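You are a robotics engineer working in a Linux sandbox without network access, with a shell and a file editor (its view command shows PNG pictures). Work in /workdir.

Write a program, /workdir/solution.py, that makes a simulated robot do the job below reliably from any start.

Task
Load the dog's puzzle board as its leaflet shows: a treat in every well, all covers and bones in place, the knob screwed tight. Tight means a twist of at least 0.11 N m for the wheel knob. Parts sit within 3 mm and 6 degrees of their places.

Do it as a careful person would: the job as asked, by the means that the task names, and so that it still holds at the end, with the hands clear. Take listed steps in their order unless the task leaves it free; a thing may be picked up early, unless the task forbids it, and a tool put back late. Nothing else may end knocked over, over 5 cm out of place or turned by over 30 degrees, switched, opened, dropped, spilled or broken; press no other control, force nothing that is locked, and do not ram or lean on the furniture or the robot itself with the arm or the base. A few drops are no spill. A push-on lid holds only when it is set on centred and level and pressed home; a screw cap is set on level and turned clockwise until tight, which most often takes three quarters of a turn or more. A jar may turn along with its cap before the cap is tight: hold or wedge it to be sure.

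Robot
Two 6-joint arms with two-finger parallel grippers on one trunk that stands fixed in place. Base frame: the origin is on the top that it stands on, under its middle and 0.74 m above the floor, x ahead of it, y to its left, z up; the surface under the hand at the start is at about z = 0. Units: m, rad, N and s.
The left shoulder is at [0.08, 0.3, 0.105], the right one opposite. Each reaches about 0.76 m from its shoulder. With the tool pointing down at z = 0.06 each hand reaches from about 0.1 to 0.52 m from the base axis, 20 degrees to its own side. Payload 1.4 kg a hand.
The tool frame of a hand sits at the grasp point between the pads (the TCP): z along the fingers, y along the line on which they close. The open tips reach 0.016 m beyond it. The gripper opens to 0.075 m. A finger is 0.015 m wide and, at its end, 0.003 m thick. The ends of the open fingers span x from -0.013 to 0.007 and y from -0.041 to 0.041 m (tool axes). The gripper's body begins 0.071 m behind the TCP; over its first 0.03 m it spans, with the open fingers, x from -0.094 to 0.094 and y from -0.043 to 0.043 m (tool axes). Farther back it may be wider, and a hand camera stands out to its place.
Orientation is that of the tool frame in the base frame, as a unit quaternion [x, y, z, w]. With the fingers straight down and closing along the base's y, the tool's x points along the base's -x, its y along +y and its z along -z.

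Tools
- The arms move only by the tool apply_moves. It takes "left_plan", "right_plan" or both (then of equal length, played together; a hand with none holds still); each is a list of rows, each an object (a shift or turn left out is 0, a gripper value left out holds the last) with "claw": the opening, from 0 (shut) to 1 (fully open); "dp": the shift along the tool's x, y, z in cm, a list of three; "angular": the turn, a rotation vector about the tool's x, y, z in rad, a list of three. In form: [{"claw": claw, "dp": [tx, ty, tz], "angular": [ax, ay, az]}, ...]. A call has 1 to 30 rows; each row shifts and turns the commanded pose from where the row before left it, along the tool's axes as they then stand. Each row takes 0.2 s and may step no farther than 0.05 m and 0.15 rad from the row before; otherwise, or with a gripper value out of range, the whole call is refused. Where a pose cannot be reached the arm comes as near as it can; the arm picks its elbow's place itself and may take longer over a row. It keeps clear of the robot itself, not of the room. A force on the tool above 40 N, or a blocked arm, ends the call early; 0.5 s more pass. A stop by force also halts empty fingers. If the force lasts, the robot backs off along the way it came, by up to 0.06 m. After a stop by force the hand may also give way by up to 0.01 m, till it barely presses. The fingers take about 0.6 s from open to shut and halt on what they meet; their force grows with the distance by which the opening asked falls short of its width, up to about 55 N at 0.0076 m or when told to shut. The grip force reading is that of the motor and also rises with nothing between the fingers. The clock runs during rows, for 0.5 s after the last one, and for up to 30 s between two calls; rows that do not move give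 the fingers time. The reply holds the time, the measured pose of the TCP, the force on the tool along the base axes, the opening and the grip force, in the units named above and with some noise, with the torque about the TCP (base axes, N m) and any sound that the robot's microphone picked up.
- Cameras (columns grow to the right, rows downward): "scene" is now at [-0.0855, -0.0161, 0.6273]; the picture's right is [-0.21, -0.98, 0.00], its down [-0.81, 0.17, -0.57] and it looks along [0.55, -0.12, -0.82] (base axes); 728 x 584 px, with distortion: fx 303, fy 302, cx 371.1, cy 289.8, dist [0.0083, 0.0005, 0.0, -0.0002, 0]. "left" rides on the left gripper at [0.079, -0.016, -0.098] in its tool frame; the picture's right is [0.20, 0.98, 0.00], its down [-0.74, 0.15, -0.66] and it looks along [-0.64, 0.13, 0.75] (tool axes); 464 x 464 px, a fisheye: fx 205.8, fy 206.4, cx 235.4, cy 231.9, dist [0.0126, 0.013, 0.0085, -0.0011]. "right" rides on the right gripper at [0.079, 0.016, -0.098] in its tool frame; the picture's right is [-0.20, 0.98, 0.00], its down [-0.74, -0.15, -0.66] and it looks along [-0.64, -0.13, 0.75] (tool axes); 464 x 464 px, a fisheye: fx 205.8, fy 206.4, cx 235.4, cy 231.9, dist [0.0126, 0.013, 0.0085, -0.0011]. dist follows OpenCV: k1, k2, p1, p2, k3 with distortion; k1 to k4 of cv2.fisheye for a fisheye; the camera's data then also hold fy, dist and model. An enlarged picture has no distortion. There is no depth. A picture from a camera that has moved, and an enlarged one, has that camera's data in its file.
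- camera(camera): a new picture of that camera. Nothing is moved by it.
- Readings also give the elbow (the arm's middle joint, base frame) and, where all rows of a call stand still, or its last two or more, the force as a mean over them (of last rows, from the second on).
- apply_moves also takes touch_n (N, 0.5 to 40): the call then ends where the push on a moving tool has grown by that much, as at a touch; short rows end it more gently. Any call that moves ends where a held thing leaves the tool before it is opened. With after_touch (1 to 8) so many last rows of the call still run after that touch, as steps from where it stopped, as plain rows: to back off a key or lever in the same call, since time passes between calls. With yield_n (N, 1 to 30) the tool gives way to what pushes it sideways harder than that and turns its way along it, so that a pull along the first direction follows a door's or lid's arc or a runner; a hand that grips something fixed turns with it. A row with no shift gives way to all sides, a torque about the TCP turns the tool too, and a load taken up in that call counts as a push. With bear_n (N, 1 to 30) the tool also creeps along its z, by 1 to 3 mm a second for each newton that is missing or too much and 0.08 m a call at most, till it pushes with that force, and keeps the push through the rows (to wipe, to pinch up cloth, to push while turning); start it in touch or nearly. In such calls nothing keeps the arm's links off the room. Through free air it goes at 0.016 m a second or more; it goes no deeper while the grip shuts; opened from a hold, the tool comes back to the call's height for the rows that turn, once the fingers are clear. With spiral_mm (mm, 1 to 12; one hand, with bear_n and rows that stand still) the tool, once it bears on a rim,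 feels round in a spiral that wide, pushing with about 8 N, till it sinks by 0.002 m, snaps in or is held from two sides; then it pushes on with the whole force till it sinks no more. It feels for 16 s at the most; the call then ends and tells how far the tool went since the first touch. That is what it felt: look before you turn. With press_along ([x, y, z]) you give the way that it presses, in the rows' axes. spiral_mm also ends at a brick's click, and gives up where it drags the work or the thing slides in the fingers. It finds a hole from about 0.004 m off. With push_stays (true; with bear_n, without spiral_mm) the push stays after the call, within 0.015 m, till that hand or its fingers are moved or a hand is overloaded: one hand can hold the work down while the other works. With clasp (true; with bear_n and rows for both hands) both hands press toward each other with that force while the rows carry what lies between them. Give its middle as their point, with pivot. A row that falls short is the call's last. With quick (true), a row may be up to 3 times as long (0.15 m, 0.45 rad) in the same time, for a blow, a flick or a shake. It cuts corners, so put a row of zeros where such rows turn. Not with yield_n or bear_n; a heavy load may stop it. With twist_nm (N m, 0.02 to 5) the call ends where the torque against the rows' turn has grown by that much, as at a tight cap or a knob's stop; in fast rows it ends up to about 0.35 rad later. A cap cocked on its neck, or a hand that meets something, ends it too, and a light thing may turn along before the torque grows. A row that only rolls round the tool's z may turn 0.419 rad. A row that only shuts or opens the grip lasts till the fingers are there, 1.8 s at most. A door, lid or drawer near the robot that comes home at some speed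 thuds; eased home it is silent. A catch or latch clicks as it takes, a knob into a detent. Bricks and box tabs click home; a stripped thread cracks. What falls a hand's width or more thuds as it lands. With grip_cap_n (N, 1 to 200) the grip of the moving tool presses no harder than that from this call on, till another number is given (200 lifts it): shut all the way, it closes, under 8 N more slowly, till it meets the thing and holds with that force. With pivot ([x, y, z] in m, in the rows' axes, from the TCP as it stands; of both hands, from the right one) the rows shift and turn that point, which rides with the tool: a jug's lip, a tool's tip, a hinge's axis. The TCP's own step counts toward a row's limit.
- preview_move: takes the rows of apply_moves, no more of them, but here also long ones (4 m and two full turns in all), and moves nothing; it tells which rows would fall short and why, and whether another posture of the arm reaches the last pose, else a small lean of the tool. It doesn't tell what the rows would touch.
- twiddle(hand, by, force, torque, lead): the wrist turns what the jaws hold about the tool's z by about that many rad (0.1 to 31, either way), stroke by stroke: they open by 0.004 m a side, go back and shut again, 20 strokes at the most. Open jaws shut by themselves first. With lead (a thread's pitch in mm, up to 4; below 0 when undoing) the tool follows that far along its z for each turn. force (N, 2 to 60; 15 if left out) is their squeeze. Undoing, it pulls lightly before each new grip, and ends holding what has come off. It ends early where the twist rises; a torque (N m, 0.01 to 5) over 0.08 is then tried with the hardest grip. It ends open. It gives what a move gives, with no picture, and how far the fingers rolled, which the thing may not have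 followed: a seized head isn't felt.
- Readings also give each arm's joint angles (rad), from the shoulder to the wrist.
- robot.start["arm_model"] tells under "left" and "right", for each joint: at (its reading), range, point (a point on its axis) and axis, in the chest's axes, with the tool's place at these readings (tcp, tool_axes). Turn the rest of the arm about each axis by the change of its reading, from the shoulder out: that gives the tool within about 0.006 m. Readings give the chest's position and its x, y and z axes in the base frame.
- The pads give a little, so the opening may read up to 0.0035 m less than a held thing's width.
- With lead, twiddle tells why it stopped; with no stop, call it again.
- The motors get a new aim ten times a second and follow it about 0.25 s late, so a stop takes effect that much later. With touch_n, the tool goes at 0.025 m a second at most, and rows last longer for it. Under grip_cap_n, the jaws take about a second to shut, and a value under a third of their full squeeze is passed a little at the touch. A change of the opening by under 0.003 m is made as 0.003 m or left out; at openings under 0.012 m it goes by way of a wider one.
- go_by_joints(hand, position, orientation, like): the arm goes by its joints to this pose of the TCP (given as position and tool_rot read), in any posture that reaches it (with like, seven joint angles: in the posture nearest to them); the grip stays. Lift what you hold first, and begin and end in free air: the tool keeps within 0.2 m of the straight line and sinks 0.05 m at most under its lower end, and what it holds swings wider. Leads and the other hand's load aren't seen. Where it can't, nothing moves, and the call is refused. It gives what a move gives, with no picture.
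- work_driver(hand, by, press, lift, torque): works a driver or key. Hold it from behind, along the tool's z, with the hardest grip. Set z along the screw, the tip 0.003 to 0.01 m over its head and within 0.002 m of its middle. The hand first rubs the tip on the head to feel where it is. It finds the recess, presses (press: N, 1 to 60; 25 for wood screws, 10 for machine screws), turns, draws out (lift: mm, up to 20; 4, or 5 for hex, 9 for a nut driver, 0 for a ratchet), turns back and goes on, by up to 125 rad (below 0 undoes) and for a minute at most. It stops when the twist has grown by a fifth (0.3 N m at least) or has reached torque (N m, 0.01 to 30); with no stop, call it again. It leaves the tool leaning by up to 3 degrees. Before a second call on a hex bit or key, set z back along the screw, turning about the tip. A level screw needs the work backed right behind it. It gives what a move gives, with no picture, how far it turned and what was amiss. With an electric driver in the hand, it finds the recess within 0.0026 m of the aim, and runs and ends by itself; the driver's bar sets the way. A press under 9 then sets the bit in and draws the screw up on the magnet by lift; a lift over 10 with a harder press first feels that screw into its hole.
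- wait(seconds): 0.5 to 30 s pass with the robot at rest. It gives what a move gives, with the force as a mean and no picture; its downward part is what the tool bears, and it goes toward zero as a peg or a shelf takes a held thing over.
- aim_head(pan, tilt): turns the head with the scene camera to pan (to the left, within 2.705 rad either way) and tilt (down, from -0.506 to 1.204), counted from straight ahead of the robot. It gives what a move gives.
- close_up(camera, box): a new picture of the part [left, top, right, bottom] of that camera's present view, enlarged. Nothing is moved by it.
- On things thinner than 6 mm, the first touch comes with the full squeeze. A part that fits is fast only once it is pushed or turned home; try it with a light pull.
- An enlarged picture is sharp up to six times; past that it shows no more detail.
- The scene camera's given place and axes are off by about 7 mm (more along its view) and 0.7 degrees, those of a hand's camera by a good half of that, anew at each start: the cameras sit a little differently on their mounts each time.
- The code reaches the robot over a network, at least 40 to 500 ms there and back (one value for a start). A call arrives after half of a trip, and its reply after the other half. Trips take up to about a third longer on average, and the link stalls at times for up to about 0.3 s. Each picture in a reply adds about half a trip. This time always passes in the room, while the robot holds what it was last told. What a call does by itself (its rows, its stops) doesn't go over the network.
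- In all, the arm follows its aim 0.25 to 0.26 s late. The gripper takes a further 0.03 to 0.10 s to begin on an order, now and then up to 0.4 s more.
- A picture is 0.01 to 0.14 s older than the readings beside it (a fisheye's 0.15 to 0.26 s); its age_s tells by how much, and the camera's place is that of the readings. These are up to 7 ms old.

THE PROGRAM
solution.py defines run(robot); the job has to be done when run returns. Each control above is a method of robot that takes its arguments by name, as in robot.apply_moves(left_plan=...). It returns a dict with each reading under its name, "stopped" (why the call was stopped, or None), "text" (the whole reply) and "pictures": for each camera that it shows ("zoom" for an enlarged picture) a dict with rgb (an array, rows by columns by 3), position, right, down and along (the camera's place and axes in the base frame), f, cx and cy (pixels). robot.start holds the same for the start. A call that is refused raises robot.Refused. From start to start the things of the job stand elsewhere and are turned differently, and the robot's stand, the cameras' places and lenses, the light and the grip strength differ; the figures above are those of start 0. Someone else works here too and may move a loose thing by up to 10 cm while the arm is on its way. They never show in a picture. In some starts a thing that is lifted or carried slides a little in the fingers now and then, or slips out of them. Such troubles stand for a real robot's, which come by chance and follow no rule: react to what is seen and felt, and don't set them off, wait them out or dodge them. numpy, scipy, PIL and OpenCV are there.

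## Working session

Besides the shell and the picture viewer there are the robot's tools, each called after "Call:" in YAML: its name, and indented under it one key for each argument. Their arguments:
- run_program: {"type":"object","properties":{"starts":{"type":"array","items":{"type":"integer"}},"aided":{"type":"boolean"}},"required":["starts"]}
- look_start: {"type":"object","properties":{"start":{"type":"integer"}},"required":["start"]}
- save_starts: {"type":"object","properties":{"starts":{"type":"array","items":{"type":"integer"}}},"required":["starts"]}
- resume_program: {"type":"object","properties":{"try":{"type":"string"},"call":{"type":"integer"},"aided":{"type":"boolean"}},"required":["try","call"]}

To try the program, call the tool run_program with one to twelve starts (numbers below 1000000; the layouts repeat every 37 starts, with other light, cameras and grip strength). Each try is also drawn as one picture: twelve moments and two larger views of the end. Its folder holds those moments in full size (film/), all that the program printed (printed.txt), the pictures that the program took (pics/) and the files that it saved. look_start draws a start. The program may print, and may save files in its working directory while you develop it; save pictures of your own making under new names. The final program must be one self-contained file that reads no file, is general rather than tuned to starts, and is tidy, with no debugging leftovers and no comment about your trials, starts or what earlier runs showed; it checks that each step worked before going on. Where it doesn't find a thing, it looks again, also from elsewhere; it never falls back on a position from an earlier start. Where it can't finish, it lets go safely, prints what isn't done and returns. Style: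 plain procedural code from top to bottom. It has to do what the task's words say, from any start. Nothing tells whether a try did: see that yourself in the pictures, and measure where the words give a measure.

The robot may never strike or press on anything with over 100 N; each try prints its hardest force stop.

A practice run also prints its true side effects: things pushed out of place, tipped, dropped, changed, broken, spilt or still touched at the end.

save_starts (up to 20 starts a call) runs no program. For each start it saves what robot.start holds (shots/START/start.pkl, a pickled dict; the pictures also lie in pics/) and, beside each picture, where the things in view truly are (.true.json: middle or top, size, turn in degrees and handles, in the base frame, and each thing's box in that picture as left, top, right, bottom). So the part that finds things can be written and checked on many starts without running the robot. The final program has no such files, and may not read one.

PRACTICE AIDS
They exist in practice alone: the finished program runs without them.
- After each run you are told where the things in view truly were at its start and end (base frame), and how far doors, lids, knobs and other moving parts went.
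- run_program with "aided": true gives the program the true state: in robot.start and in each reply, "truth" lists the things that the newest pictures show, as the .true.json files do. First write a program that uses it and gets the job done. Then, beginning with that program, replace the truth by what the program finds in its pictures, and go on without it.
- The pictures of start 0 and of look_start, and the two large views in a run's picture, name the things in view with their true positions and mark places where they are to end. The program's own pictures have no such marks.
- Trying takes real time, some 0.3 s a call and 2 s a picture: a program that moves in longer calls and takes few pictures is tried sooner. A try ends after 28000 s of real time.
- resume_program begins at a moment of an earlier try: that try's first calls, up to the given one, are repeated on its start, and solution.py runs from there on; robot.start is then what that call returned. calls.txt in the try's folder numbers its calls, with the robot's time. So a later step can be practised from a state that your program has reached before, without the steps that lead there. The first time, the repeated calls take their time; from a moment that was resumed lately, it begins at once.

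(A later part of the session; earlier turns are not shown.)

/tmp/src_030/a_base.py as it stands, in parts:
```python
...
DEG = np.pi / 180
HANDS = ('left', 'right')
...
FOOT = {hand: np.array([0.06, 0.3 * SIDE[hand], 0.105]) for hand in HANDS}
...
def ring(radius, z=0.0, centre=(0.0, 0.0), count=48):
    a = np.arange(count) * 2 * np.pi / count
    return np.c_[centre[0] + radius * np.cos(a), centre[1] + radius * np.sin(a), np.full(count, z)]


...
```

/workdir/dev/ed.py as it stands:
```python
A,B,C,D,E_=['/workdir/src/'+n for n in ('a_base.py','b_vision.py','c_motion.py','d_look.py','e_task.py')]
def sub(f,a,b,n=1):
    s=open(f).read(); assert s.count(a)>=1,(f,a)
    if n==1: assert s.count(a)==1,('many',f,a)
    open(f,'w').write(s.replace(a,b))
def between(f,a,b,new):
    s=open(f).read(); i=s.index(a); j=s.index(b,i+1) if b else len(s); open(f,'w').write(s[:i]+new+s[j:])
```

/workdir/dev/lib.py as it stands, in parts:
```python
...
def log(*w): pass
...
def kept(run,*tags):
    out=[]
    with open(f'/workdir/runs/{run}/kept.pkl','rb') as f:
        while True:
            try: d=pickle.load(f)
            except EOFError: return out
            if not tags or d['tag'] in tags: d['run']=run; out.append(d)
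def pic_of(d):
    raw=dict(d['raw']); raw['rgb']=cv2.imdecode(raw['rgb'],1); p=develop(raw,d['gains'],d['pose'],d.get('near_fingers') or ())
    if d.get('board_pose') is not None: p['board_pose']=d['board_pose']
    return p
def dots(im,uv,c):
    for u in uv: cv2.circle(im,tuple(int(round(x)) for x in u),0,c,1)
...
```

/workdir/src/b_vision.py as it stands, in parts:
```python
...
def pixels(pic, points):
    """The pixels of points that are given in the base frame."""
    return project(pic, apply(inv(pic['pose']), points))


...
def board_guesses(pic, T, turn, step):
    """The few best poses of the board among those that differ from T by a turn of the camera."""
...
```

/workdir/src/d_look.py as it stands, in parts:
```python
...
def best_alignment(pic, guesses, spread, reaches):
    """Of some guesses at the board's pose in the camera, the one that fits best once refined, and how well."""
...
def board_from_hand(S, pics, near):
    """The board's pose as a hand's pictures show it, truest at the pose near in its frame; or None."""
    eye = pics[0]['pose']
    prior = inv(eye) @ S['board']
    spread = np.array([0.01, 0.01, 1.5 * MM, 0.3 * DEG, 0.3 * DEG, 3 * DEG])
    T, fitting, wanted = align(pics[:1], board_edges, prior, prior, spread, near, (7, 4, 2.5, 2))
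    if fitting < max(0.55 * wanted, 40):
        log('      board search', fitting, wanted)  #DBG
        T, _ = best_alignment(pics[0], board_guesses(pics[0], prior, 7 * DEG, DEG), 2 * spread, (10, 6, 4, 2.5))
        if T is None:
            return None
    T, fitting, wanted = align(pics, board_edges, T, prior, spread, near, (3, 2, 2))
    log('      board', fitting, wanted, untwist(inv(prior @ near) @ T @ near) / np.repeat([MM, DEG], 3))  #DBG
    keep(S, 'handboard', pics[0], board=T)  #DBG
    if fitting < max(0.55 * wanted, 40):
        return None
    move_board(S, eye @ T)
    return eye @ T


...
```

```bash
cd /workdir && sed -n 341,680p src/e_task.py
```

```text
# ---------------------------------------------------------------- fitting a part in

def sight(S, hand, target, least=0.0):
    """Measures board and held part in one view. Gives the board's pose and how the part lies against target in it."""
    part = S['held']
    both = np.vstack([envelope(part['kind'], T, 8 * MM) for T in (part['pose'], S['board'] @ target)])
    pics = [photograph(S, hand), photograph(S, hand, both)]
    board = board_from_hand(S, pics, target)
    if board is None:
        return None, None
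    pics[1]['board_pose'] = board
    measure_held(S, hand, pics[1], least)
    miss = untwist(inv(board @ target) @ part['pose'])
    log('     miss', miss / np.repeat([MM, DEG], 3))  #DBG
    return board, miss


def line_up(S, hand, over, play):
    """Brings the held part to a pose in the board's frame. Gives the board's pose as last seen, or None."""
    part = S['held']
    board = None
    for look in range(8):
        if not holding(S, hand):
            return None
        board, miss = sight(S, hand, over)
        if board is None:
            return None
        aside = np.hypot(*miss[:2])
        if aside < play * (1 + look / 5) and abs(miss[2]) < 2.5 * MM and np.linalg.norm(miss[3:]) < 1.5 * DEG:
            break
        if aside > 12 * MM:
            travel(S, hand, above(S, hand, board @ over @ part['grip'], 15 * MM))
        elif not settle(S, hand, board @ over @ part['grip'], play):
            return None
    return board


def sink(S, hand, board, target, enough):
    """Pushes the held part lightly down to a pose in the board's frame, nudging and wiggling it off a rim.

    Tells whether it is seen to end upright and less than enough above that pose. Down in its track a
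    slider's outline runs into the dark gap beside it, so there only a plain swing in the fingers is believed."""
    part = S['held']
    nudge = np.zeros(2)
    for push, wiggle in np.array([(6, 0), (8, 1.5), (9, 3), (9, 3)]) * MM:
        deep = raised(board @ target, -push) @ part['grip']
        path = [deep]
        if wiggle:
            aside = shift(*(tool_now(S, hand) - deep)[:2, 3] + nudge, 0) @ deep
            path = [raised(aside, push - 2 * MM), aside] + [shift(*point) @ deep for point in ring(wiggle, count=8)] + path
        press(S, hand, path)
        if not holding(S, hand):
            return False
        board, miss = sight(S, hand, target, 7 * DEG if part['kind'] == 'slider' else 0.0)
        if board is None:
            return False
        level = np.linalg.norm(miss[3:]) < 4 * DEG
        if level and miss[2] < 0.7 * min(enough, 4 * MM):
            return True
        nudge = (board @ target)[:2, :2] @ (30 * MM * np.array([miss[4], -miss[3]]) - 2 * miss[:2])
        nudge *= min(1, 7 * MM / np.linalg.norm(nudge))
    return miss[2] < enough and (level or part['kind'] == 'wheel')


def fit_in(S, hand, place):
    """Carries the held part to its place and lowers it in. Tells whether it went in."""
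    part = S['held']
    kind = part['kind']
    poses = [place['release']]
    if kind == 'slider':
        poses.append(place['rest'])
    if kind == 'knob':
        poses += [turned(place['release'], -turn) for turn in TURNS[1:7]]
    for _ in range(4):
        turn = best_turn(S, hand, part, [S['board'] @ T for T in poses]) if holding(S, hand) else None
        if turn is None:
            return False
        target = turned(place['release'], turn)
        over = raised(target, place['lift'])
        miss = untwist(inv(S['board'] @ over) @ part['pose'])
        if np.hypot(*miss[:2]) > 10 * MM or abs(miss[5]) > 5 * DEG:
            travel(S, hand, above(S, hand, S['board'] @ over @ part['grip'], 15 * MM))
        board = line_up(S, hand, over, place['play'])
        if not holding(S, hand):
            return False
        if board is None:
            survey(S)
        elif kind == 'treat':
            settle(S, hand, board @ target @ part['grip'], 1.5 * MM, 3)
            return holding(S, hand)
        elif sink(S, hand, board, target, {'wheel': POST_TOP - 8 * MM, 'knob': 2.6 * MM}.get(kind, 4 * MM)):
            return True
        elif holding(S, hand):
            log('   STUCK', place['name'])  #DBG
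            straight(S, hand, raised(tool_now(S, hand), (board @ over - part['pose'])[2, 3] + 5 * MM))
    return False


def caught(S, part, place):
    """Whether a part has gone so far into its place that it has to be taken on and can't be lifted."""
    T = inv(S['board']) @ part['pose']
    x, y, z = (T - place['release'])[:3, 3]
    if part['kind'] == 'slider':
        return abs(x) < 5 * MM and z < 7 * MM and 6 * MM < y < 0.06 or sits('slider', T, place['release'])
    return part['kind'] == 'knob' and np.hypot(x, y) < 5 * MM and z < 3 * MM


def slide(S, hand, goal):
    """Slides the held slider along its track to y = goal, in steps too short to shove the board.

    Tells whether it got there."""
    start = tool_now(S, hand)
    way = goal - local(S['board'], (start @ inv(S['held']['grip']))[:2, 3])[1]
    along = np.sign(way) * S['board'][:3, 1]
    gone, stalls = 0.0, 0
    while gone < abs(way) - 0.5 * MM and stalls < 2:
        press(S, hand, [shift(*along * min(gone + 11 * MM, abs(way) + 6 * MM)) @ raised(start, -1 * MM)], 4 * MM)
        before, gone = gone, (tool_now(S, hand) - start)[:3, 3] @ along
        stalls = stalls + 1 if gone < before + 1.5 * MM else 0
    log('     slid', gone / MM, 'of', way / MM)  #DBG
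    return gone > abs(way) - 3 * MM


def push_home(S, hand):
    """Lets the held slider drop flat and pushes it under the rails; if it jams, it is drawn back."""
    jaws(S, hand, PARTS['slider']['width'] + 4 * MM)
    jaws(S, hand, 0, 8)
    if not slide(S, hand, TRACK_END):
        slide(S, hand, TRACK_MOUTH)


def stroke_yaws(S, hand, yaw):
    """The held knob's yaws in the board's frame, clockwise, on the longest stroke through yaw that the hand can make."""
    part = S['held']
    yaws = yaw - np.arange(-40, 41) * 5 * DEG
    tools = np.array([S['board'] @ upright(POST, KNOB_HOME, a) @ part['grip'] for a in yaws])
    cost = strain(S, hand, tools, part['width'] + 2 * FINGER_GAP, KNOB_ON - KNOB_HOME, part, 0.8)
    runs = ndimage.label((cost < min(cost[40], 5) + 2.5) | (yaws == yaws[40]))[0]
    return yaws[runs == runs[40]]


def turn_knob(S, hand, tools, limit=None):
    """Turns the knob through a list of tool poses. Gives how many were passed and the twist against the last.

    With a limit it goes step by step and stops where the twist reaches that; else a rise of the twist ends it."""
    path = [joints_for(S, hand, T) for T in tools]
    aim = None
    for steps in [path] if limit is None else [[q] for q in path]:
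        ran = follow(S, hand, steps, aim=aim, twist_nm=TIGHT if limit is None else 3 * TIGHT)
        aim = steps[-1] if ran else None
        felt = S['now'][hand + '_moment'][2]
        if limit is not None and (felt >= limit or not ran):
            break
    passed = 1 + int(np.argmin([abs(q - joints_now(S, hand)).max() for q in path]))
    if aim is not None:
        follow(S, hand, [joints_now(S, hand)], aim=aim)
    return passed, felt


def screw_on(S, hand):
    """Turns the knob, held on the post, clockwise stroke by stroke. Tells whether it got tight."""
    part = S['held']
    start = inv(S['board']) @ part['pose']
    yaw = yaw_of(start)
    yaws = stroke_yaws(S, hand, yaw)
    stroke = yaws[yaws < yaw - DEG]
    turns, idle, limit = 0.0, [0.05], None

    def tool_at(yaw, push=0.0):
        height = max(min(start[2, 3], KNOB_ON) - THREAD_PITCH * turns, KNOB_HOME)
        return S['board'] @ upright(POST, height - push, yaw) @ part['grip']

    for _ in range(70 if len(yaws) > 6 else 0):
        if len(stroke):
            passed, felt = turn_knob(S, hand, [tool_at(a, 2 * MM) for a in stroke], limit)
            turns += passed * 5 / 360
            log('     stroke', passed * 5, 'of', len(stroke) * 5, 'turns', turns, 'felt', felt, limit, S['now'][hand + '_contact_force'], versus(S, 'knob', tool_now(S, hand) @ inv(part['grip'])))  #DBG
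            yaw = stroke[passed - 1]
            if limit is not None and felt >= limit:
                return True
            limit = np.median(idle) + TIGHT if passed < len(stroke) - 1 or felt > np.median(idle) + 0.5 * TIGHT else None
            idle.append(np.clip(felt, 0, 0.15))
        if turns > 11:
            break
        jaws(S, hand, part['width'] + 2 * FINGER_GAP)
        follow(S, hand, [joints_for(S, hand, tool_at(a)) for a in yaws[yaws > yaw - DEG][::-1]])
        board_from_hand(S, [photograph(S, hand)], upright(POST, KNOB_HOME))
        settle(S, hand, tool_at(yaws[0]), 1 * MM, 3)
        if abs(jaws(S, hand, 0, PARTS['knob']['force']) - part['width']) > 4 * MM:
            break
        stroke = yaws[1:] if limit is None else yaws[1:13]
    return False


def spin_wheel(S, place, part):
    """Turns the wheel, which spins under its knob, toward its place by shutting the fingers round one of its ribs."""
    yaw = yaw_of(inv(S['board']) @ part['pose'])
    step = np.clip(-yaw, -15 * DEG, 15 * DEG)
    opening = RIB_WIDTH + 2 * (RIB_RADIUS * abs(np.tan(step)) + FINGER_GAP)
    pinches = np.reshape([upright(POST, -1 * MM, yaw + step + spoke) @ shift(RIB_RADIUS, 0, 0) @ GRIPS['wheel'][:, ::18]
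                          for spoke in SPOKES], (-1, 4, 4))
    costs = np.array([strain(S, hand, S['board'] @ pinches, opening, 15 * MM, part) for hand in HANDS])
    costs += ((np.pi - np.arccos(pinches[:, 2, 2])) / (14 * DEG)) ** 2
    side, k = np.unravel_index(costs.argmin(), costs.shape)
    hand, pinch = HANDS[side], pinches[k]
    log('   spin wheel', hand, yaw / DEG, costs.min())  #DBG
    if not np.isfinite(costs.min()):
        raise Unfinished('the ribs of the wheel are out of reach')
    if travel(S, hand, above(S, hand, S['board'] @ pinch, LOOK), opening):
        for height in (15 * MM, 0.0):
            board = board_from_hand(S, [photograph(S, hand)], pinch)
            if board is None or not settle(S, hand, raised(board @ pinch, height), 0.5 * MM):
                break
        else:
            jaws(S, hand, 0, 6)
            log('    pinched', S['now'][hand + '_grip_width'] / MM)  #DBG
            jaws(S, hand, opening)
    withdraw(S, hand, 15 * MM)
    inspect(S, hand, place)


# ---------------------------------------------------------------- the job

def attempt(S, place):
    """One go at a place: fetches a part or takes up the one that lies there, fits it in and inspects it."""
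    kind = place['kind']
    part, hand, grip, spot = choose(S, place)
    expected = part['pose']
    if not travel(S, hand, above(S, hand, expected @ grip, LOOK), FULL_OPENING):
        forget(S, part)
        return
    if near(S, part, place):
        part = inspect(S, hand, place)
        if part is None or part['place']:
            return
        part['pose'] = same_way(kind, part['pose'], expected)
    elif not find_again(S, hand, part):
        return
    begun = caught(S, part, place)
    if not take_hold(S, hand, part, grip):
        return
    if not begun:
        withdraw(S, hand, clearing(part['kind']))
        if part['kind'] in FALLS and holding(S, hand):
            stand_up(S, hand)
        if spot is not None and holding(S, hand):
            set_down(S, hand, spot)
        if part['kind'] in FALLS or spot is not None or not fit_in(S, hand, place):
            put_aside(S, hand)
            return
    if kind == 'slider':
        push_home(S, hand)
    if kind == 'knob':
        S['tight'] = screw_on(S, hand)
    let_go(S, hand)
    inspect(S, hand, place)


def load(S, place):
    """Puts a part in its place and makes sure of it, looking and trying again where that goes wrong."""
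    kind = place['kind']
    for _ in range(12):
        checkpoint(S, place['name'])  #DBG
        if missing(S, kind):
            survey(S)
            inspect(S, 'scene', place)
        if missing(S, kind):
            look_at(S, place)
            search(S, kind)
        spun = [part for part in loose_ones(S, kind) if kind == 'wheel' and S['tight']]
        if spun:
            spin_wheel(S, place, spun[0])
        elif not filled(S, place):
            attempt(S, place)
        if filled(S, place):
            return
    raise Unfinished(f'the {place["name"]} would not go in')


def audit(S, stage):
    """Looks over some places once more, from the head and in doubt from nearer, and puts right what is amiss."""
    for _ in range(3):
        checkpoint(S, 'audit')  #DBG
        survey(S)
        for place in stage:
            inspect(S, 'scene', place)
        for place in stage:
            if not filled(S, place):
                look_at(S, place)
        amiss = [place for place in stage if not filled(S, place)]
        if not amiss:
            return
        for place in amiss:
            load(S, place)


def prepare(S):
    """Clears the head camera's view, finds the things and learns the arms' errors."""
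    if RESUME: return  #DBG
    robot = S['robot']
    S['lenses'] = robot.start['pictures']
    S['gains'] = {camera: cast_gains(raw) for camera, raw in S['lenses'].items()}
    for hand in HANDS:
        park(S, hand)
    order(S, 'aim_head', pan=0.0, tilt=1.0)
    S['head'] = given_pose(robot.camera(camera='scene')['pictures']['scene'])
    survey(S)
    calibrate(S)
    survey(S)


def run(robot):
    S = dict(robot=robot, now=robot.start, errors={hand: ERRORS_MEAN.copy() for hand in HANDS}, places=places(),
             shunned={hand: [] for hand in HANDS}, board=None, parts=[], held=None, out=None, tight=False,
             dice=np.random.default_rng(0))
    if RESUME: resumed(S)  #DBG
    trouble = 'not seen to sit right'
    try:
        prepare(S)
        for stage in (S['places'][:len(WELLS)], S['places'][len(WELLS):]):
            if RESUME and stage[0]['kind'] == 'treat' and filled(S, S['places'][7]): continue  #DBG
            for place in stage:
                if RESUME and filled(S, place): continue  #DBG
                load(S, place)
            audit(S, stage)
    except (Unfinished, robot.Refused) as reason:
        trouble = reason
    if S['out']:
        put_aside(S, S['out'])
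        park(S, S['out'])
    undone = [place['name'] for place in S['places'] if not filled(S, place)]
    if undone:
        log('UNFINISHED', undone, trouble)  #DBG
        print(f'Not done: {", ".join(undone)} ({trouble}).')
    log('END', S['now']['time_s'], time.process_time())  #DBG
```

```bash
cd /workdir && cat dev/lib.py && cat dev/board_eval.py && cat dev/slider_eval.py && cat dev/exp9.py && cat build.sh resume.sh && ls runs | tail -30 && df -h /workdir | tail -1
```

```text
import sys,glob; sys.path.insert(0,'/workdir/dev')
exec(''.join(open(f).read() for f in sorted(glob.glob('/workdir/src/[a-z]_*.py'))))
from mont import mont
np.set_printoptions(linewidth=220,suppress=True,precision=2)
def log(*w): pass
def keep(*a,**k): pass
def kept(run,*tags):
    out=[]
    with open(f'/workdir/runs/{run}/kept.pkl','rb') as f:
        while True:
            try: d=pickle.load(f)
            except EOFError: return out
            if not tags or d['tag'] in tags: d['run']=run; out.append(d)
def pic_of(d):
    raw=dict(d['raw']); raw['rgb']=cv2.imdecode(raw['rgb'],1); p=develop(raw,d['gains'],d['pose'],d.get('near_fingers') or ())
    if d.get('board_pose') is not None: p['board_pose']=d['board_pose']
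    return p
def dots(im,uv,c):
    for u in uv: cv2.circle(im,tuple(int(round(x)) for x in u),0,c,1)
def draw(pic,kind,P,reach=3,text=''):
    im=np.clip(pic['rgb'],0,255).astype(np.uint8).copy(); T=inv(pic['pose'])@P
    _,uv,n=part_outline(pic,kind,T); pts,seen,n,w=part_edges(pic,kind,T,reach)
    dots(im,uv,(0,255,255)); dots(im,seen,(255,255,0)); cv2.putText(im,text,(5,20),0,.6,(255,255,255),2)
    return im
def drawb(pic,T,text=''):
    im=np.clip(pic['rgb'],0,255).astype(np.uint8).copy()
    if T is not None: dots(im,board_outline(pic,T)[1],(0,255,255)); dots(im,board_edges(pic,T,2)[1],(255,0,0))
    cv2.putText(im,text,(5,20),0,.6,(255,255,255),2); return im
import zlib
def state(run,n): return pickle.loads(zlib.decompress(open(f'/workdir/runs/{run}/states/{n}','rb').read()))
import sys; sys.path.insert(0,'/workdir/dev')
from lib import *
import lib
def cases(run, step=1):
    K=kept(run,'handboard','held','check'); Z={d['n']:d for d in K if d['tag']!='handboard'}
    sts=sorted((state(run,n) for n in os.listdir(f'/workdir/runs/{run}/states')),key=lambda s:s['pics'])
    for d in [d for d in K if d['tag']=='handboard'][::step]:
        S=[s for s in sts if s['pics']<d['n']][-1]
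        z=Z.get(d['n']+1) or Z.get(d['n']-1) 
        if '43' in run: z=dict(d,T=S['board']@S['places'][0]['rest'])
        if z is None or z.get('hand')!=d['hand'] or abs(z['time']-d['time'])>3: continue
        yield d,z,S
def prepared(d,z,S):
    solids=[apply(q['pose'],s) for q in S['parts'] if q['place'] for s in SOLIDS[q['kind']]]
    if z['tag']=='held': solids+=[apply(z['T'],s) for s in SOLIDS[z['kind']]]
    pics=[]
    for x in (d,z):
        p=pic_of(x); p['uncovered']=1-shadow(p,solids)
        p['uncovered']*=1-shadow(p,p['near_fingers'])
        pics.append(p)
    return pics
if __name__=='__main__':
    out=[]
    for run in sys.argv[2:]:
        rows=[]
        for d,z,S in cases(run,2):
            pics=prepared(d,z,S); B=S['board']; prior=inv(d['pose'])@B
            near_=upright(local(B,z['T'][:2,3]),0)
            spread = np.array([0.01, 0.01, 1.5 * MM, 0.3 * DEG, 0.3 * DEG, 3 * DEG])
            T,f,w=align(pics[:1],board_edges,prior,prior,spread,near_,(7,4,2.5,2))
            T,f2,w2=align(pics,board_edges,T,prior,spread,near_,(3,2,2))
            rows.append(np.r_[d['n'],f/max(w,1),f2/max(w2,1),f2,untwist(inv(prior@near_)@T@near_)/np.repeat([MM,DEG],3)])
            if len(rows)>45: break
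        r=np.array(rows); out.append(r)
        print(run,len(r),'share min/10%/median',r[:,2].min().round(2),np.percentile(r[:,2],10).round(2),np.median(r[:,2]).round(2),'least n',r[:,3].min(),'rms',np.sqrt((r[:,4:]**2).mean(0)),flush=True)
    pickle.dump(out,open(sys.argv[1],'wb'))
from lib import *
import lib
FULL=SOLIDS['slider']; old_outline=outline_colour
def variant(v,inset=0.6,z=5.3):
    SOLIDS['slider']=FULL; lib.outline_colour=old_outline
    if v:
        SOLIDS['slider']=[box((inset-20,20-inset),(inset-22.9,22.9-inset),[z])*MM,FULL[1]]
        def oc(pic,kind):
            b=pic['soft'][...,2]-pic['soft'][...,0]
            return np.clip(b/np.percentile(b[colour(pic,kind)>0.5],70),0,1)
        lib.outline_colour=oc
rows=[]
for r in (1,2,3,5,7,8,11,12,13):
    last=None
    for d in kept(f'018_start{r}','held','near'):
        if d['kind']!='slider': continue
        if d['tag']=='near': last=None; continue
        h=(inv(d['board_pose'])@d['T'])[2,3]
        if h>1.5*MM and d['fit']>0.9: last=inv(d['T'])@d['tool']
        if last is None: continue
        p=pic_of(d); out=[]
        for v in (0,1):
            variant(v,*[float(x) for x in sys.argv[1:3]])
            S=dict(held=dict(kind='slider',grip=last,pose=d['prior'])); lib.tool_now=lambda S,h: d['tool']
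            got={}; lib.keep=lambda S,tag,pic,**m: got.update(m)
            measure_held(S,d['hand'],p)
            m=untwist(inv(d['board_pose'])@same_way('slider',got['T'],d['board_pose']))/np.repeat([MM,DEG],3)
            k=untwist(inv(d['board_pose'])@same_way('slider',d['tool']@inv(last),d['board_pose']))/np.repeat([MM,DEG],3)
            out.append(np.r_[got['fit'],m-k])
        rows.append(np.r_[k[2]+7,out[0],out[1]])
        if k[2]<0.5 and len(sys.argv)>3: print(r,d['n'],'rigid z',round(k[2]+7,1),k[3:5].round(1),out[0].round(1),out[1].round(1))
rows=np.array(rows)
for name,m in (('hover',rows[:,0]>7.5),('down',rows[:,0]<=7.5)):
    print(name,m.sum(),'mean',rows[m,1:].mean(0),'\n   std',rows[m,1:].std(0))


def tip_over(S, part, turns=None, sign=None):
    global tippings
    kind = part['kind']
    costs = np.array([grip_strain(S, hand, part, part['pose']) for hand in HANDS])
    costs += np.where(abs(TILTS) > 28 * DEG, (36 * DEG - abs(TILTS)) / (3 * DEG), np.inf)[:, None]
    if turns is not None: costs += np.where(abs(np.sin(TURNS - turns)) < 0.01, 0, np.inf)
    if sign: costs += np.where(GRIPS[kind][..., 0, 2] * sign > 0, 0, np.inf)
    side, i, k = np.unravel_index(costs.argmin(), costs.shape)
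    if not np.isfinite(costs.min()): log('TIP impossible', kind); return
    hand, grip = HANDS[side], GRIPS[kind][i, k]
    log('TIP', kind, hand, TILTS[i] / DEG, TURNS[k] / DEG, costs.min())
    travel(S, hand, above(S, hand, part['pose'] @ grip, LOOK), FULL_OPENING)
    if not find_again(S, hand, part) or not take_hold(S, hand, part, grip): return
    withdraw(S, hand, clearing(kind))
    real = tippings
    tippings = lambda h, kind, g: (real(h, kind, g)[0], (46 + np.sign(TILTS[i]) * STEEP_TILTS / DEG) / 3)
    PARTS[kind].setdefault('lie', np.eye(4))
    stand_up(S, hand)
    tippings = real
    put_aside(S, hand)


def truth_of(S, sort):
    log('TRUTH', [(np.round(np.array(t['centre']) / MM), np.round(np.array(t['size']) / MM)) for t in S['now'].get('truth', []) if t['name'].endswith(sort)][:2 if sort != 'treat' else 7])


def run(robot):
    S = dict(robot=robot, now=robot.start, errors={hand: ERRORS_MEAN.copy() for hand in HANDS}, places=places(),
             shunned={hand: [] for hand in HANDS}, board=None, parts=[], held=None, out=None, tight=False,
             dice=np.random.default_rng(0))
    prepare(S)
    for sort, turns, twice in (('cup', None, 0), ('bone', 0, 0), ('slider', 0, 0), ('knob', None, 0), ('treat', None, 0), ('bone', np.pi / 2, 0),
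                               ('slider', np.pi / 2, 0), ('knob', None, 1), ('cup', None, 1)):
        checkpoint(S, 'EXP ' + sort)
        place = next(p for p in S['places'] if p['kind'] == sort)
        ups = sorted([p for p in loose_ones(S, sort) if p['kind'] == sort], key=lambda p: min(distance(p['pose'][:2, 3], (0.3, y)) for y in (-0.25, 0.25)))
        if not ups: continue
        tip_over(S, ups[0], turns)
        survey(S)
        fallen = [p for p in loose_ones(S, sort) if p['kind'] in FALLS]
        if twice and fallen:
            tip_over(S, fallen[0], None, 1)
            survey(S)
        for _ in range(5):
            fallen = [p for p in loose_ones(S, sort) if p['kind'] in FALLS]
            log('STATE', [p['kind'] for p in loose_ones(S, sort)], 'missing', missing(S, sort))
            if not fallen: break
            try: attempt(S, place)
            except Unfinished as e: log('UNFINISHED', e); break
            if missing(S, sort): survey(S)
    park(S, S['out']) if S['out'] else None
    log('END', S['now']['time_s'], time.process_time())
#!/bin/bash
# build.sh [final] [extra file]
cd /workdir
if [ "$1" = final ]; then cat src/[a-z]_*.py | grep -v '#DBG$' > solution.py; else cat src/[a-z]_*.py $1 > solution.py; fi
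python -m pyflakes solution.py 2>/dev/null; python -c "import ast;ast.parse(open('solution.py').read())"; wc -l solution.py
#!/bin/bash
# resume.sh run call [extra file]
cd /workdir; ./build.sh $3
python - "$1" "$2" <<'PY'
import sys,base64
b=base64.b64encode(open(f'runs/{sys.argv[1]}/states/{sys.argv[2]}','rb').read()).decode()
s=open('solution.py').read().replace('RESUME = None  #DBG',f'RESUME = "{b}"  #DBG'); open('solution.py','w').write(s); print(len(b))
PY
023_start0
023_start1
023_start10
023_start13
023_start14
023_start15
023_start16
023_start17
023_start18
023_start19
023_start5
023_start9
024_start19
025_start19
026_start0
027_start13
028_start13
029_start0
030_start39
030_start40
030_start41
030_start43
030_start44
030_start45
030_start48
030_start49
030_start51
030_start53
030_start55
030_start56
/dev/vda        252G   12G   71G  14% /
```

```bash
cd /workdir && python - <<'EOF'
import sys; sys.path.insert(0,'dev')
from ed import *
sub(D,"""    if fitting < max(0.55 * wanted, 40):
        log('      board search', fitting, wanted)  #DBG
        T, _ = best_alignment(pics[0], board_guesses(pics[0], prior, 7 * DEG, DEG), 2 * spread, (10, 6, 4, 2.5))
        if T is None:
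            return None
""","""    if fitting < max(0.7 * wanted, 40):
        other, fit = best_alignment(pics[0], board_guesses(pics[0], prior, 7 * DEG, DEG), 2 * spread, (10, 6, 4, 2.5))
        log('      board search', fitting, wanted, fit)  #DBG
        if fit > 1.15 * fitting / max(wanted, 150):
            T = other
""")
sub(D,"    if fitting < max(0.55 * wanted, 40):\n        return None","    if fitting < max(0.55 * wanted, 30):\n        return None")
EOF
cd dev && python - <<'EOF'
from lib import *
K=kept('030_start55','map','spot')
m=[d for d in K if d['tag']=='map'][-1]
p=pic_of(m)
im=np.clip(p['rgb'],0,255).astype(np.uint8).copy()
for h in HANDS:
    for z in (0,0.02,0.06,0.105,0.14):
        dots(im,pixels(p,ring(0.05,z,FOOT[h][:2],60)),(0,255,255))
im=cv2.resize(im,None,fx=2,fy=2,interpolation=cv2.INTER_CUBIC)
cv2.imwrite('/workdir/pics/show.png',im[...,::-1])
EOF
```

```text
(no output)
```

View /workdir/pics/show.png

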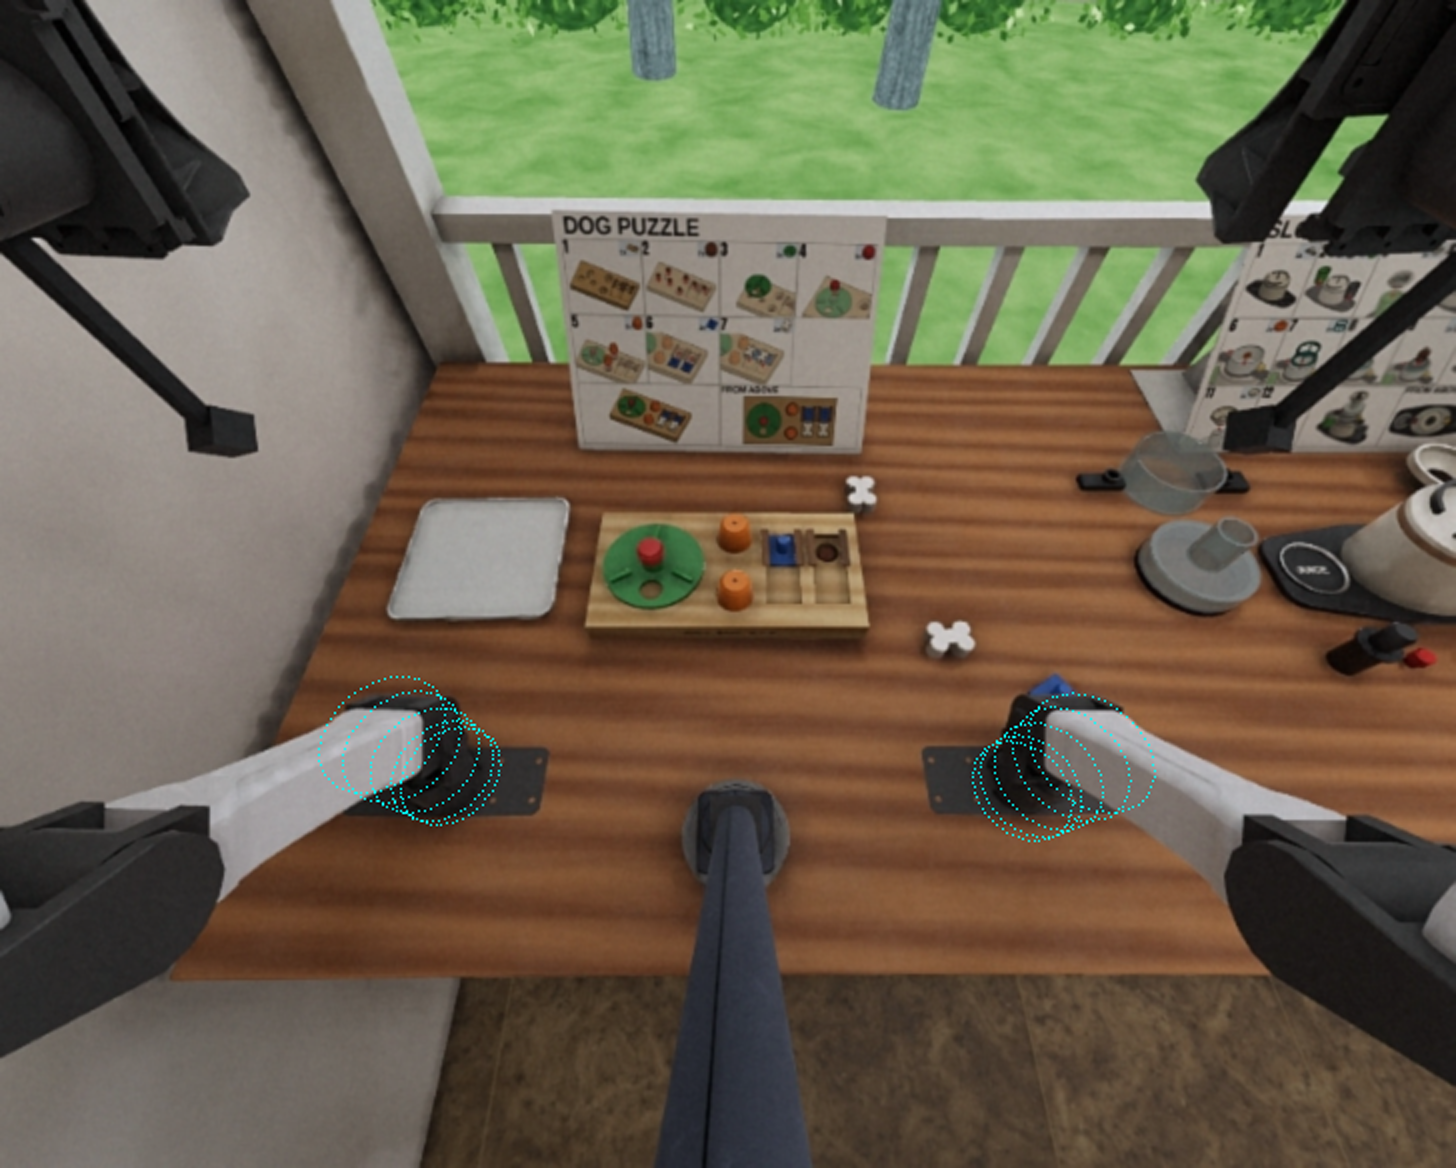

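```bash
cd /workdir && grep -n "LOST" runs/030_start45/log.txt; awk '/^cup 1 time/{f=1} f' runs/030_start45/log.txt | grep -v "settle\|miss \[\|travel\| board \|\[ spot\|\[ check" | cut -c1-170 | sed -n 1,150p
```

```text
450:   LOST cup 0.01 [351.61 -29.33  52.57]
cup 1 time 930.7 call 475
  plan cup left 0.0 tilt 0.0 turn 80.0 from [466.42  61.12  -2.29] via False
    spot cup left [464.02  60.92] 0.0 fit 0.96 vs [-2.8, 11.0, 0.9, 0.0]
    near look 0.99 [0.3  0.1  0.62] vs [-2.5, 11.1, 1.5, 0.0]
    gripped 39.4 15.8
   STOPPED apply_moves 964.3 stopped in row 9 (left hand): the held thing left the tool; the commanded pose is now the measured one
   LOST cup 0.01 [351.61 -29.33  52.57]
cup 1 time 964.3 call 488
    spot cup scene [338.8 -34.4] 33.0 fit 0.2 vs [-5.1, 15.4, 20.5, 0.0]
    spot cup on its side scene [338.8 -34.4] 33.0 fit 0.44 vs [-2.7, 8.7, 19.8, 157.9]
    spot cup on its head scene [338.8 -34.4] 33.0 fit 0.35 vs [-13.4, 13.3, 19.7, 0.0]
    askew cup on its side scene 0.87 29.65 vs [-1.2, 16.1, 17.3, -175.0]
    spot cup scene [437.8 -32.2] 0.0 fit 0.84 vs [2.3, 10.3, -1.8, 0.0]
    spot cup on its side scene [437.8 -32.2] 0.0 fit 0.76 vs [0.6, 10.5, -0.7, -88.5]
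    spot cup on its head scene [437.8 -32.2] 0.0 fit 0.31 vs [-7.4, 13.4, -0.8, 0.0]
    spot slider scene [ 369. -365.] 0.0 fit 1.0 vs [10.0, 8.9, 4.1, 1.7]
    spot slider scene [ 306. -482.] 0.0 fit 0.99 vs [14.4, 6.8, 3.2, 2.3]
    spot bone scene [ 355.6 -293.2] 0.0 fit 1.0 vs [10.3, 6.7, 0.3, 2.3]
    spot bone scene [ 254.8 -357.6] 0.0 fit 1.0 vs [12.3, 2.4, 0.3, 1.7]
  walls (np.float64(-0.8), np.float64(0.4600000000000011))
  survey found {'treat': 7, 'wheel': 1, 'knob': 1, 'cup': 1, 'slider': 2, 'bone': 2, 'cup on its side': 1}
     check scene cup 1 0.29 [-0.1  -5.8   0.02  0.1  -0.07 -0.  ] vs [1.9, 15.1, 13.0, 0.0]
  plan cup on its side right 13.52 tilt 8.0 turn -0.0 from [343.78 -29.94  30.34] via False
    spot cup right [343.78 -29.94] 30.34 fit 0.28 vs [-3.3, 1.5, 15.0, 0.0]
    spot cup on its side right [343.78 -29.94] 30.34 fit 0.51 vs [0.9, 5.1, 16.4, 114.3]
    spot cup on its head right [343.78 -29.94] 30.34 fit 0.31 vs [3.0, 8.8, 15.9, 0.0]
   MOVED cup on its side [  2.15 -10.93  -0.91]
    spot cup scene [338.8 -34.4] 33.0 fit 0.23 vs [-4.5, 15.2, 20.6, 0.0]
    spot cup on its side scene [338.8 -34.4] 33.0 fit 0.45 vs [-2.5, 8.5, 19.6, 157.8]
    spot cup on its head scene [338.8 -34.4] 33.0 fit 0.39 vs [-13.5, 13.2, 19.8, 0.0]
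    askew cup on its side scene 0.89 30.79 vs [-10.1, 12.7, 20.9, -166.2]
    spot cup scene [437.8 -32.2] 0.0 fit 0.86 vs [2.3, 10.4, -1.8, 0.0]
    spot slider scene [ 369. -365.] 0.0 fit 1.0 vs [10.0, 8.9, 4.1, 1.7]
    spot slider scene [ 306. -482.] 0.0 fit 0.99 vs [14.4, 6.8, 3.2, 2.3]
    spot bone scene [ 355.6 -293.2] 0.0 fit 1.0 vs [10.3, 6.7, 0.3, 2.3]
    spot bone scene [ 254.8 -357.6] 0.0 fit 1.0 vs [12.3, 2.5, 0.3, 1.7]
  walls (np.float64(-0.8), np.float64(0.4600000000000011))
  survey found {'treat': 7, 'wheel': 1, 'knob': 1, 'cup': 1, 'slider': 2, 'bone': 2, 'cup on its side': 1}
cup 1 time 998.3 call 513
  plan cup on its side right 3.37 tilt 35.0 turn 180.0 from [345.93 -40.87  29.43] via False
    spot cup right [345.93 -40.87] 29.43 fit 0.29 vs [-8.8, -3.0, 16.4, 0.0]
    spot cup on its side right [345.93 -40.87] 29.43 fit 0.47 vs [4.6, 10.3, 17.1, 108.8]
    spot cup on its head right [345.93 -40.87] 29.43 fit 0.17 vs [-13.1, -11.1, 16.9, 0.0]
    spot cup right [341.33 -41.07] 33.0 fit 0.2 vs [6.3, 13.0, 20.4, 0.0]
    spot cup on its side right [341.33 -41.07] 33.0 fit 0.45 vs [3.6, 8.9, 18.7, 106.6]
    spot cup on its head right [341.33 -41.07] 33.0 fit 0.39 vs [-1.2, 5.3, 22.0, 0.0]
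    spot cup right [394.13   7.33] 0.0 fit 0.11 vs [23.8, 34.8, -13.2, 0.0]
    spot cup on its side right [394.13   7.33] 0.0 fit 0.22 vs [32.0, 40.6, -12.7, -66.0]
    spot cup on its head right [394.13   7.33] 0.0 fit 0.18 vs [19.7, 22.3, -11.3, 0.0]
    spot cup right [444.73 -38.87] 0.0 fit 0.95 vs [-0.9, 11.3, -0.8, 0.0]
   MOVED cup on its side [102.17   8.17 -30.21]
    spot cup scene [338.8 -34.4] 33.0 fit 0.2 vs [-5.2, 15.4, 20.6, 0.0]
    spot cup on its side scene [338.8 -34.4] 33.0 fit 0.45 vs [-2.8, 8.7, 19.9, 157.9]
    spot cup on its head scene [338.8 -34.4] 33.0 fit 0.35 vs [-13.4, 13.3, 19.7, 0.0]
    askew cup on its side scene 0.86 30.04 vs [-1.4, 16.3, 17.9, -175.4]
    spot cup scene [437.8 -32.2] 0.0 fit 0.86 vs [2.4, 10.3, -1.9, 0.0]
    spot slider scene [ 369. -365.] 0.0 fit 1.0 vs [10.0, 8.9, 4.1, 1.7]
    spot slider scene [ 306. -482.] 0.0 fit 0.99 vs [14.4, 6.8, 3.2, 2.3]
    spot bone scene [ 355.6 -293.2] 0.0 fit 1.0 vs [10.3, 6.7, 0.3, 2.3]
    spot bone scene [ 254.8 -357.6] 0.0 fit 1.0 vs [12.3, 2.4, 0.3, 1.7]
  walls (np.float64(-0.8), np.float64(0.4600000000000011))
  survey found {'treat': 7, 'wheel': 1, 'knob': 1, 'cup': 1, 'slider': 2, 'bone': 2, 'cup on its side': 1}
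cup 1 time 1019.5 call 529
  plan cup on its side right 13.52 tilt 8.0 turn -0.0 from [343.64 -29.74  30.95] via False
    spot cup right [343.64 -29.74] 30.95 fit 0.18 vs [5.4, 12.3, 17.2, 0.0]
    spot cup on its side right [343.64 -29.74] 30.95 fit 0.43 vs [0.4, 6.2, 16.6, 114.6]
    spot cup on its head right [343.64 -29.74] 30.95 fit 0.31 vs [2.0, 9.2, 15.8, 0.0]
    spot cup right [345.64 -38.74] 26.0 fit 0.29 vs [-3.8, 1.9, 12.2, 0.0]
    spot cup on its side right [345.64 -38.74] 26.0 fit 0.27 vs [1.4, 10.5, 12.8, -58.9]
    spot cup on its head right [345.64 -38.74] 26.0 fit 0.3 vs [2.1, 9.3, 14.6, 0.0]
    spot cup right [444.64 -18.94] 0.0 fit 0.71 vs [-0.3, 10.3, -0.2, 0.0]
    spot cup on its side right [444.64 -18.94] 0.0 fit 0.46 vs [-3.8, 9.8, 1.5, -75.5]
    spot cup on its head right [444.64 -18.94] 0.0 fit 0.29 vs [-8.8, 10.2, 0.7, 0.0]
   MOVED cup on its side [105.05  -3.91 -31.13]
    spot cup scene [338.8 -34.4] 33.0 fit 0.2 vs [-5.3, 15.4, 20.7, 0.0]
    spot cup on its side scene [338.8 -34.4] 33.0 fit 0.43 vs [-2.9, 8.8, 20.1, 157.9]
    spot cup on its head scene [338.8 -34.4] 33.0 fit 0.36 vs [-13.3, 13.3, 19.6, 0.0]
    askew cup on its side scene 0.87 28.88 vs [-2.9, 16.0, 19.4, -175.6]
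    spot cup scene [437.8 -32.2] 0.0 fit 0.84 vs [2.2, 10.4, -1.7, 0.0]
    spot cup on its side scene [437.8 -32.2] 0.0 fit 0.76 vs [0.3, 10.5, -0.4, -88.7]
    spot cup on its head scene [437.8 -32.2] 0.0 fit 0.31 vs [-7.3, 13.4, -0.8, 0.0]
    spot slider scene [ 369. -365.] 0.0 fit 1.0 vs [9.9, 8.9, 4.2, 1.7]
    spot slider scene [ 306. -482.] 0.0 fit 0.99 vs [14.4, 6.8, 3.2, 2.3]
    spot bone scene [ 355.6 -293.2] 0.0 fit 1.0 vs [10.3, 6.7, 0.3, 2.3]
    spot bone scene [ 254.8 -357.6] 0.0 fit 1.0 vs [12.3, 2.4, 0.3, 1.7]
  walls (np.float64(-0.8), np.float64(0.4600000000000011))
  survey found {'treat': 7, 'wheel': 1, 'knob': 1, 'cup': 1, 'slider': 2, 'bone': 2, 'cup on its side': 1}
cup 1 time 1045.8 call 545
  plan cup on its side right 13.52 tilt 8.0 turn -0.0 from [342.14 -29.98  32.39] via False
    spot cup right [342.14 -29.98] 32.39 fit 0.26 vs [-2.3, 1.1, 16.8, 0.0]
    spot cup on its side right [342.14 -29.98] 32.39 fit 0.42 vs [1.1, 5.9, 18.6, 113.9]
    spot cup on its head right [342.14 -29.98] 32.39 fit 0.3 vs [2.6, 8.9, 16.3, 0.0]
    spot cup right [346.34 -38.98] 26.0 fit 0.18 vs [-4.1, 1.6, 14.1, 0.0]
    spot cup on its side right [346.34 -38.98] 26.0 fit 0.45 vs [2.7, 9.6, 10.9, -49.3]
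    spot cup on its head right [346.34 -38.98] 26.0 fit 0.24 vs [3.1, 9.3, 13.4, 0.0]
    spot cup right [445.34 -21.38] 0.0 fit 0.76 vs [-0.1, 9.8, -0.2, 0.0]
    spot cup on its side right [445.34 -21.38] 0.0 fit 0.47 vs [-3.8, 9.0, 1.8, -74.4]
    spot cup on its head right [445.34 -21.38] 0.0 fit 0.31 vs [-7.8, 9.9, -0.3, 0.0]
   MOVED cup on its side [106.78  -4.18 -32.59]
    spot cup scene [338.8 -34.4] 33.0 fit 0.2 vs [-4.8, 15.5, 20.2, 0.0]
    spot cup on its side scene [338.8 -34.4] 33.0 fit 0.45 vs [-2.9, 8.7, 20.1, 157.6]
    spot cup on its head scene [338.8 -34.4] 33.0 fit 0.35 vs [-13.3, 13.3, 19.5, 0.0]
    askew cup on its side scene 0.88 28.46 vs [-5.4, 14.2, 17.9, -170.7]
    spot cup scene [437.8 -32.2] 0.0 fit 0.84 vs [2.2, 10.4, -1.7, 0.0]
    spot cup on its side scene [437.8 -32.2] 0.0 fit 0.75 vs [0.6, 10.5, -0.7, -88.5]
    spot cup on its head scene [437.8 -32.2] 0.0 fit 0.32 vs [-7.9, 13.3, -0.5, 0.0]
    spot slider scene [ 369. -365.] 0.0 fit 1.0 vs [9.9, 9.0, 4.2, 1.7]
    spot slider scene [ 306. -482.] 0.0 fit 0.99 vs [14.4, 6.8, 3.2, 2.3]
    spot bone scene [ 355.6 -293.2] 0.0 fit 1.0 vs [10.3, 6.7, 0.3, 2.3]
    spot bone scene [ 254.8 -357.6] 0.0 fit 1.0 vs [12.3, 2.4, 0.3, 1.7]
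  walls (np.float64(-0.8), np.float64(0.4600000000000011))
  survey found {'treat': 7, 'wheel': 1, 'knob': 1, 'cup': 1, 'slider': 2, 'bone': 2, 'cup on its side': 1}
cup 1 time 1072.2 call 561
  plan cup on its side right 9.5 tilt 16.0 turn 180.0 from [339.59 -31.81  30.86] via False
    spot cup right [339.59 -31.81] 30.86 fit 0.18 vs [3.5, -5.5, 18.6, 0.0]
    spot cup on its side right [339.59 -31.81] 30.86 fit 0.48 vs [4.2, 6.2, 16.1, -124.7]
    spot cup on its head right [339.59 -31.81] 30.86 fit 0.24 vs [10.6, -3.1, 17.7, 0.0]
    spot cup right [326.19 -14.41] 33.0 fit 0.14 vs [14.9, -14.1, 20.4, 0.0]
    spot cup on its side right [326.19 -14.41] 33.0 fit 0.34 vs [10.9, -19.4, 19.3, 164.5]
    spot cup on its head right [326.19 -14.41] 33.0 fit 0.12 vs [8.8, -12.6, 18.4, 0.0]
    spot cup right [359.19 -58.41] 36.4 fit 0.22 vs [4.7, 12.4, 22.5, 0.0]
    spot cup on its side right [359.19 -58.41] 36.4 fit 0.38 vs [7.4, -10.9, 22.0, -70.9]
    spot cup on its head right [359.19 -58.41] 36.4 fit 0.14 vs [15.6, -25.2, 22.8, 0.0]
    spot cup right [444.99 -51.81] 0.0 fit 0.83 vs [0.1, 10.9, -0.8, 0.0]
    spot cup on its side right [444.99 -51.81] 0.0 fit 0.27 vs [7.5, 6.7, -2.0, -47.0]
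    spot cup on its head right [444.99 -51.81] 0.0 fit 0.32 vs [-4.1, 3.5, -1.2, 0.0]
   MOVED cup on its side [109.46  -1.26 -31.67]
    spot cup scene [338.8 -34.4] 33.0 fit 0.2 vs [-4.8, 15.5, 20.2, 0.0]
    spot cup on its side scene [338.8 -34.4] 33.0 fit 0.44 vs [-2.8, 8.8, 20.0, 157.8]
    spot cup on its head scene [338.8 -34.4] 33.0 fit 0.34 vs [-13.4, 13.3, 19.6, 0.0]
    askew cup on its side scene 0.87 28.2 vs [-4.0, 15.6, 19.5, -174.0]
    spot cup scene [437.8 -32.2] 0.0 fit 0.85 vs [2.3, 10.4, -1.8, 0.0]
    spot slider scene [ 369. -365.] 0.0 fit 1.0 vs [10.0, 8.9, 4.1, 1.7]
    spot slider scene [ 306. -482.] 0.0 fit 0.99 vs [14.4, 6.8, 3.2, 2.3]
    spot bone scene [ 355.6 -293.2] 0.0 fit 1.0 vs [10.3, 6.7, 0.3, 2.3]
    spot bone scene [ 254.8 -357.6] 0.0 fit 1.0 vs [12.3, 2.4, 0.3, 1.7]
  walls (np.float64(-0.8), np.float64(0.4600000000000011))
  survey found {'treat': 7, 'wheel': 1, 'knob': 1, 'cup': 1, 'slider': 2, 'bone': 2, 'cup on its side': 1}
cup 1 time 1101.3 call 579
  plan cup on its side right 9.28 tilt 16.0 turn 180.0 from [341.05 -30.44  32.49] via False
    spot cup right [341.05 -30.44] 32.49 fit 0.15 vs [2.7, -10.9, 18.9, 0.0]
    spot cup on its side right [341.05 -30.44] 32.49 fit 0.35 vs [5.8, 3.1, 17.3, -137.8]
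    spot cup on its head right [341.05 -30.44] 32.49 fit 0.23 vs [9.8, 0.6, 21.4, 0.0]
    askew cup on its side right 0.76 9.95 vs [6.4, 6.1, 14.8, -131.2]
   MOVED cup on its side [10.37 -9.44 -4.65]
    spot cup scene [338.8 -34.4] 33.0 fit 0.22 vs [-4.7, 15.1, 20.9, 0.0]
    spot cup on its side scene [338.8 -34.4] 33.0 fit 0.42 vs [-2.6, 8.6, 19.8, 157.9]
    spot cup on its head scene [338.8 -34.4] 33.0 fit 0.35 vs [-13.4, 13.2, 19.7, 0.0]
    askew cup on its side scene 0.85 29.03 vs [-4.3, 15.1, 18.2, -171.9]
    spot cup scene [437.8 -32.2] 0.0 fit 0.84 vs [2.1, 10.4, -1.6, 0.0]
```

```bash
cd /workdir && cat dev/fall_eval.py; ls runs | tr '\n' ' '; grep -c "askew" runs/*/log.txt | grep -v ":0"
```

```text
import sys; sys.path.insert(0,'/workdir/dev')
from lib import *
import glob
for pat in sys.argv[1:]:
  for r in sorted(glob.glob(f'/workdir/runs/{pat}')):
    r=r.split('/')[-1]; seen=set()
    for d in kept(r,'spot'):
        if d['kind'] in SORTS and d['kind']!='wheel' and d['fit']<0.85 and 'xy' in d:
            key=(d['kind'],d.get('hand'),tuple(np.round(d['xy']/0.01)))
            if key in seen: continue
            seen.add(key); p=pic_of(d)
            f={k:fit_standing(p,k,d['xy'],d['z'])[1] for k in FALLS if sort_of(k)==d['kind']}
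            if max(f.values())-0.12>min(d['fit'],0.6)-0.1 and max(f.values())>0.5: print(r,d['n'],d.get('hand'),d['kind'],(d['xy']/MM).round(),round(d['z']/MM),round(d['fit'],2),{k[-4:]:round(v,2) for k,v in f.items()})
    print(r,len(seen))
002_start0 003_start0 004_start0 004_start1 004_start8 005_start0 006_start0 006_start4 006_start7 007_start0 007_start1 007_start12 007_start4 007_start7 007_start8 008_start0 008_start1 008_start2 009_start0 009_start1 009_start11 009_start2 010_start0 010_start1 010_start10 011_start0 011_start10 012_start0 012_start1 012_start11 012_start2 013_start0 014_start0 015_start0 016_start0 017_start0 017_start1 017_start11 017_start2 017_start3 017_start4 017_start5 017_start6 018_start0 018_start1 018_start10 018_start11 018_start12 018_start13 018_start2 018_start3 018_start5 018_start7 018_start8 018_start9 019_start10 020_start1 020_start10 021_start0 021_start13 021_start3 022_start13 023_start0 023_start1 023_start10 023_start13 023_start14 023_start15 023_start16 023_start17 023_start18 023_start19 023_start5 023_start9 024_start19 025_start19 026_start0 027_start13 028_start13 029_start0 030_start39 030_start40 030_start41 030_start43 030_start44 030_start45 030_start48 030_start49 030_start51 030_start53 030_start55 030_start56 runs/030_start45/log.txt:12
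```

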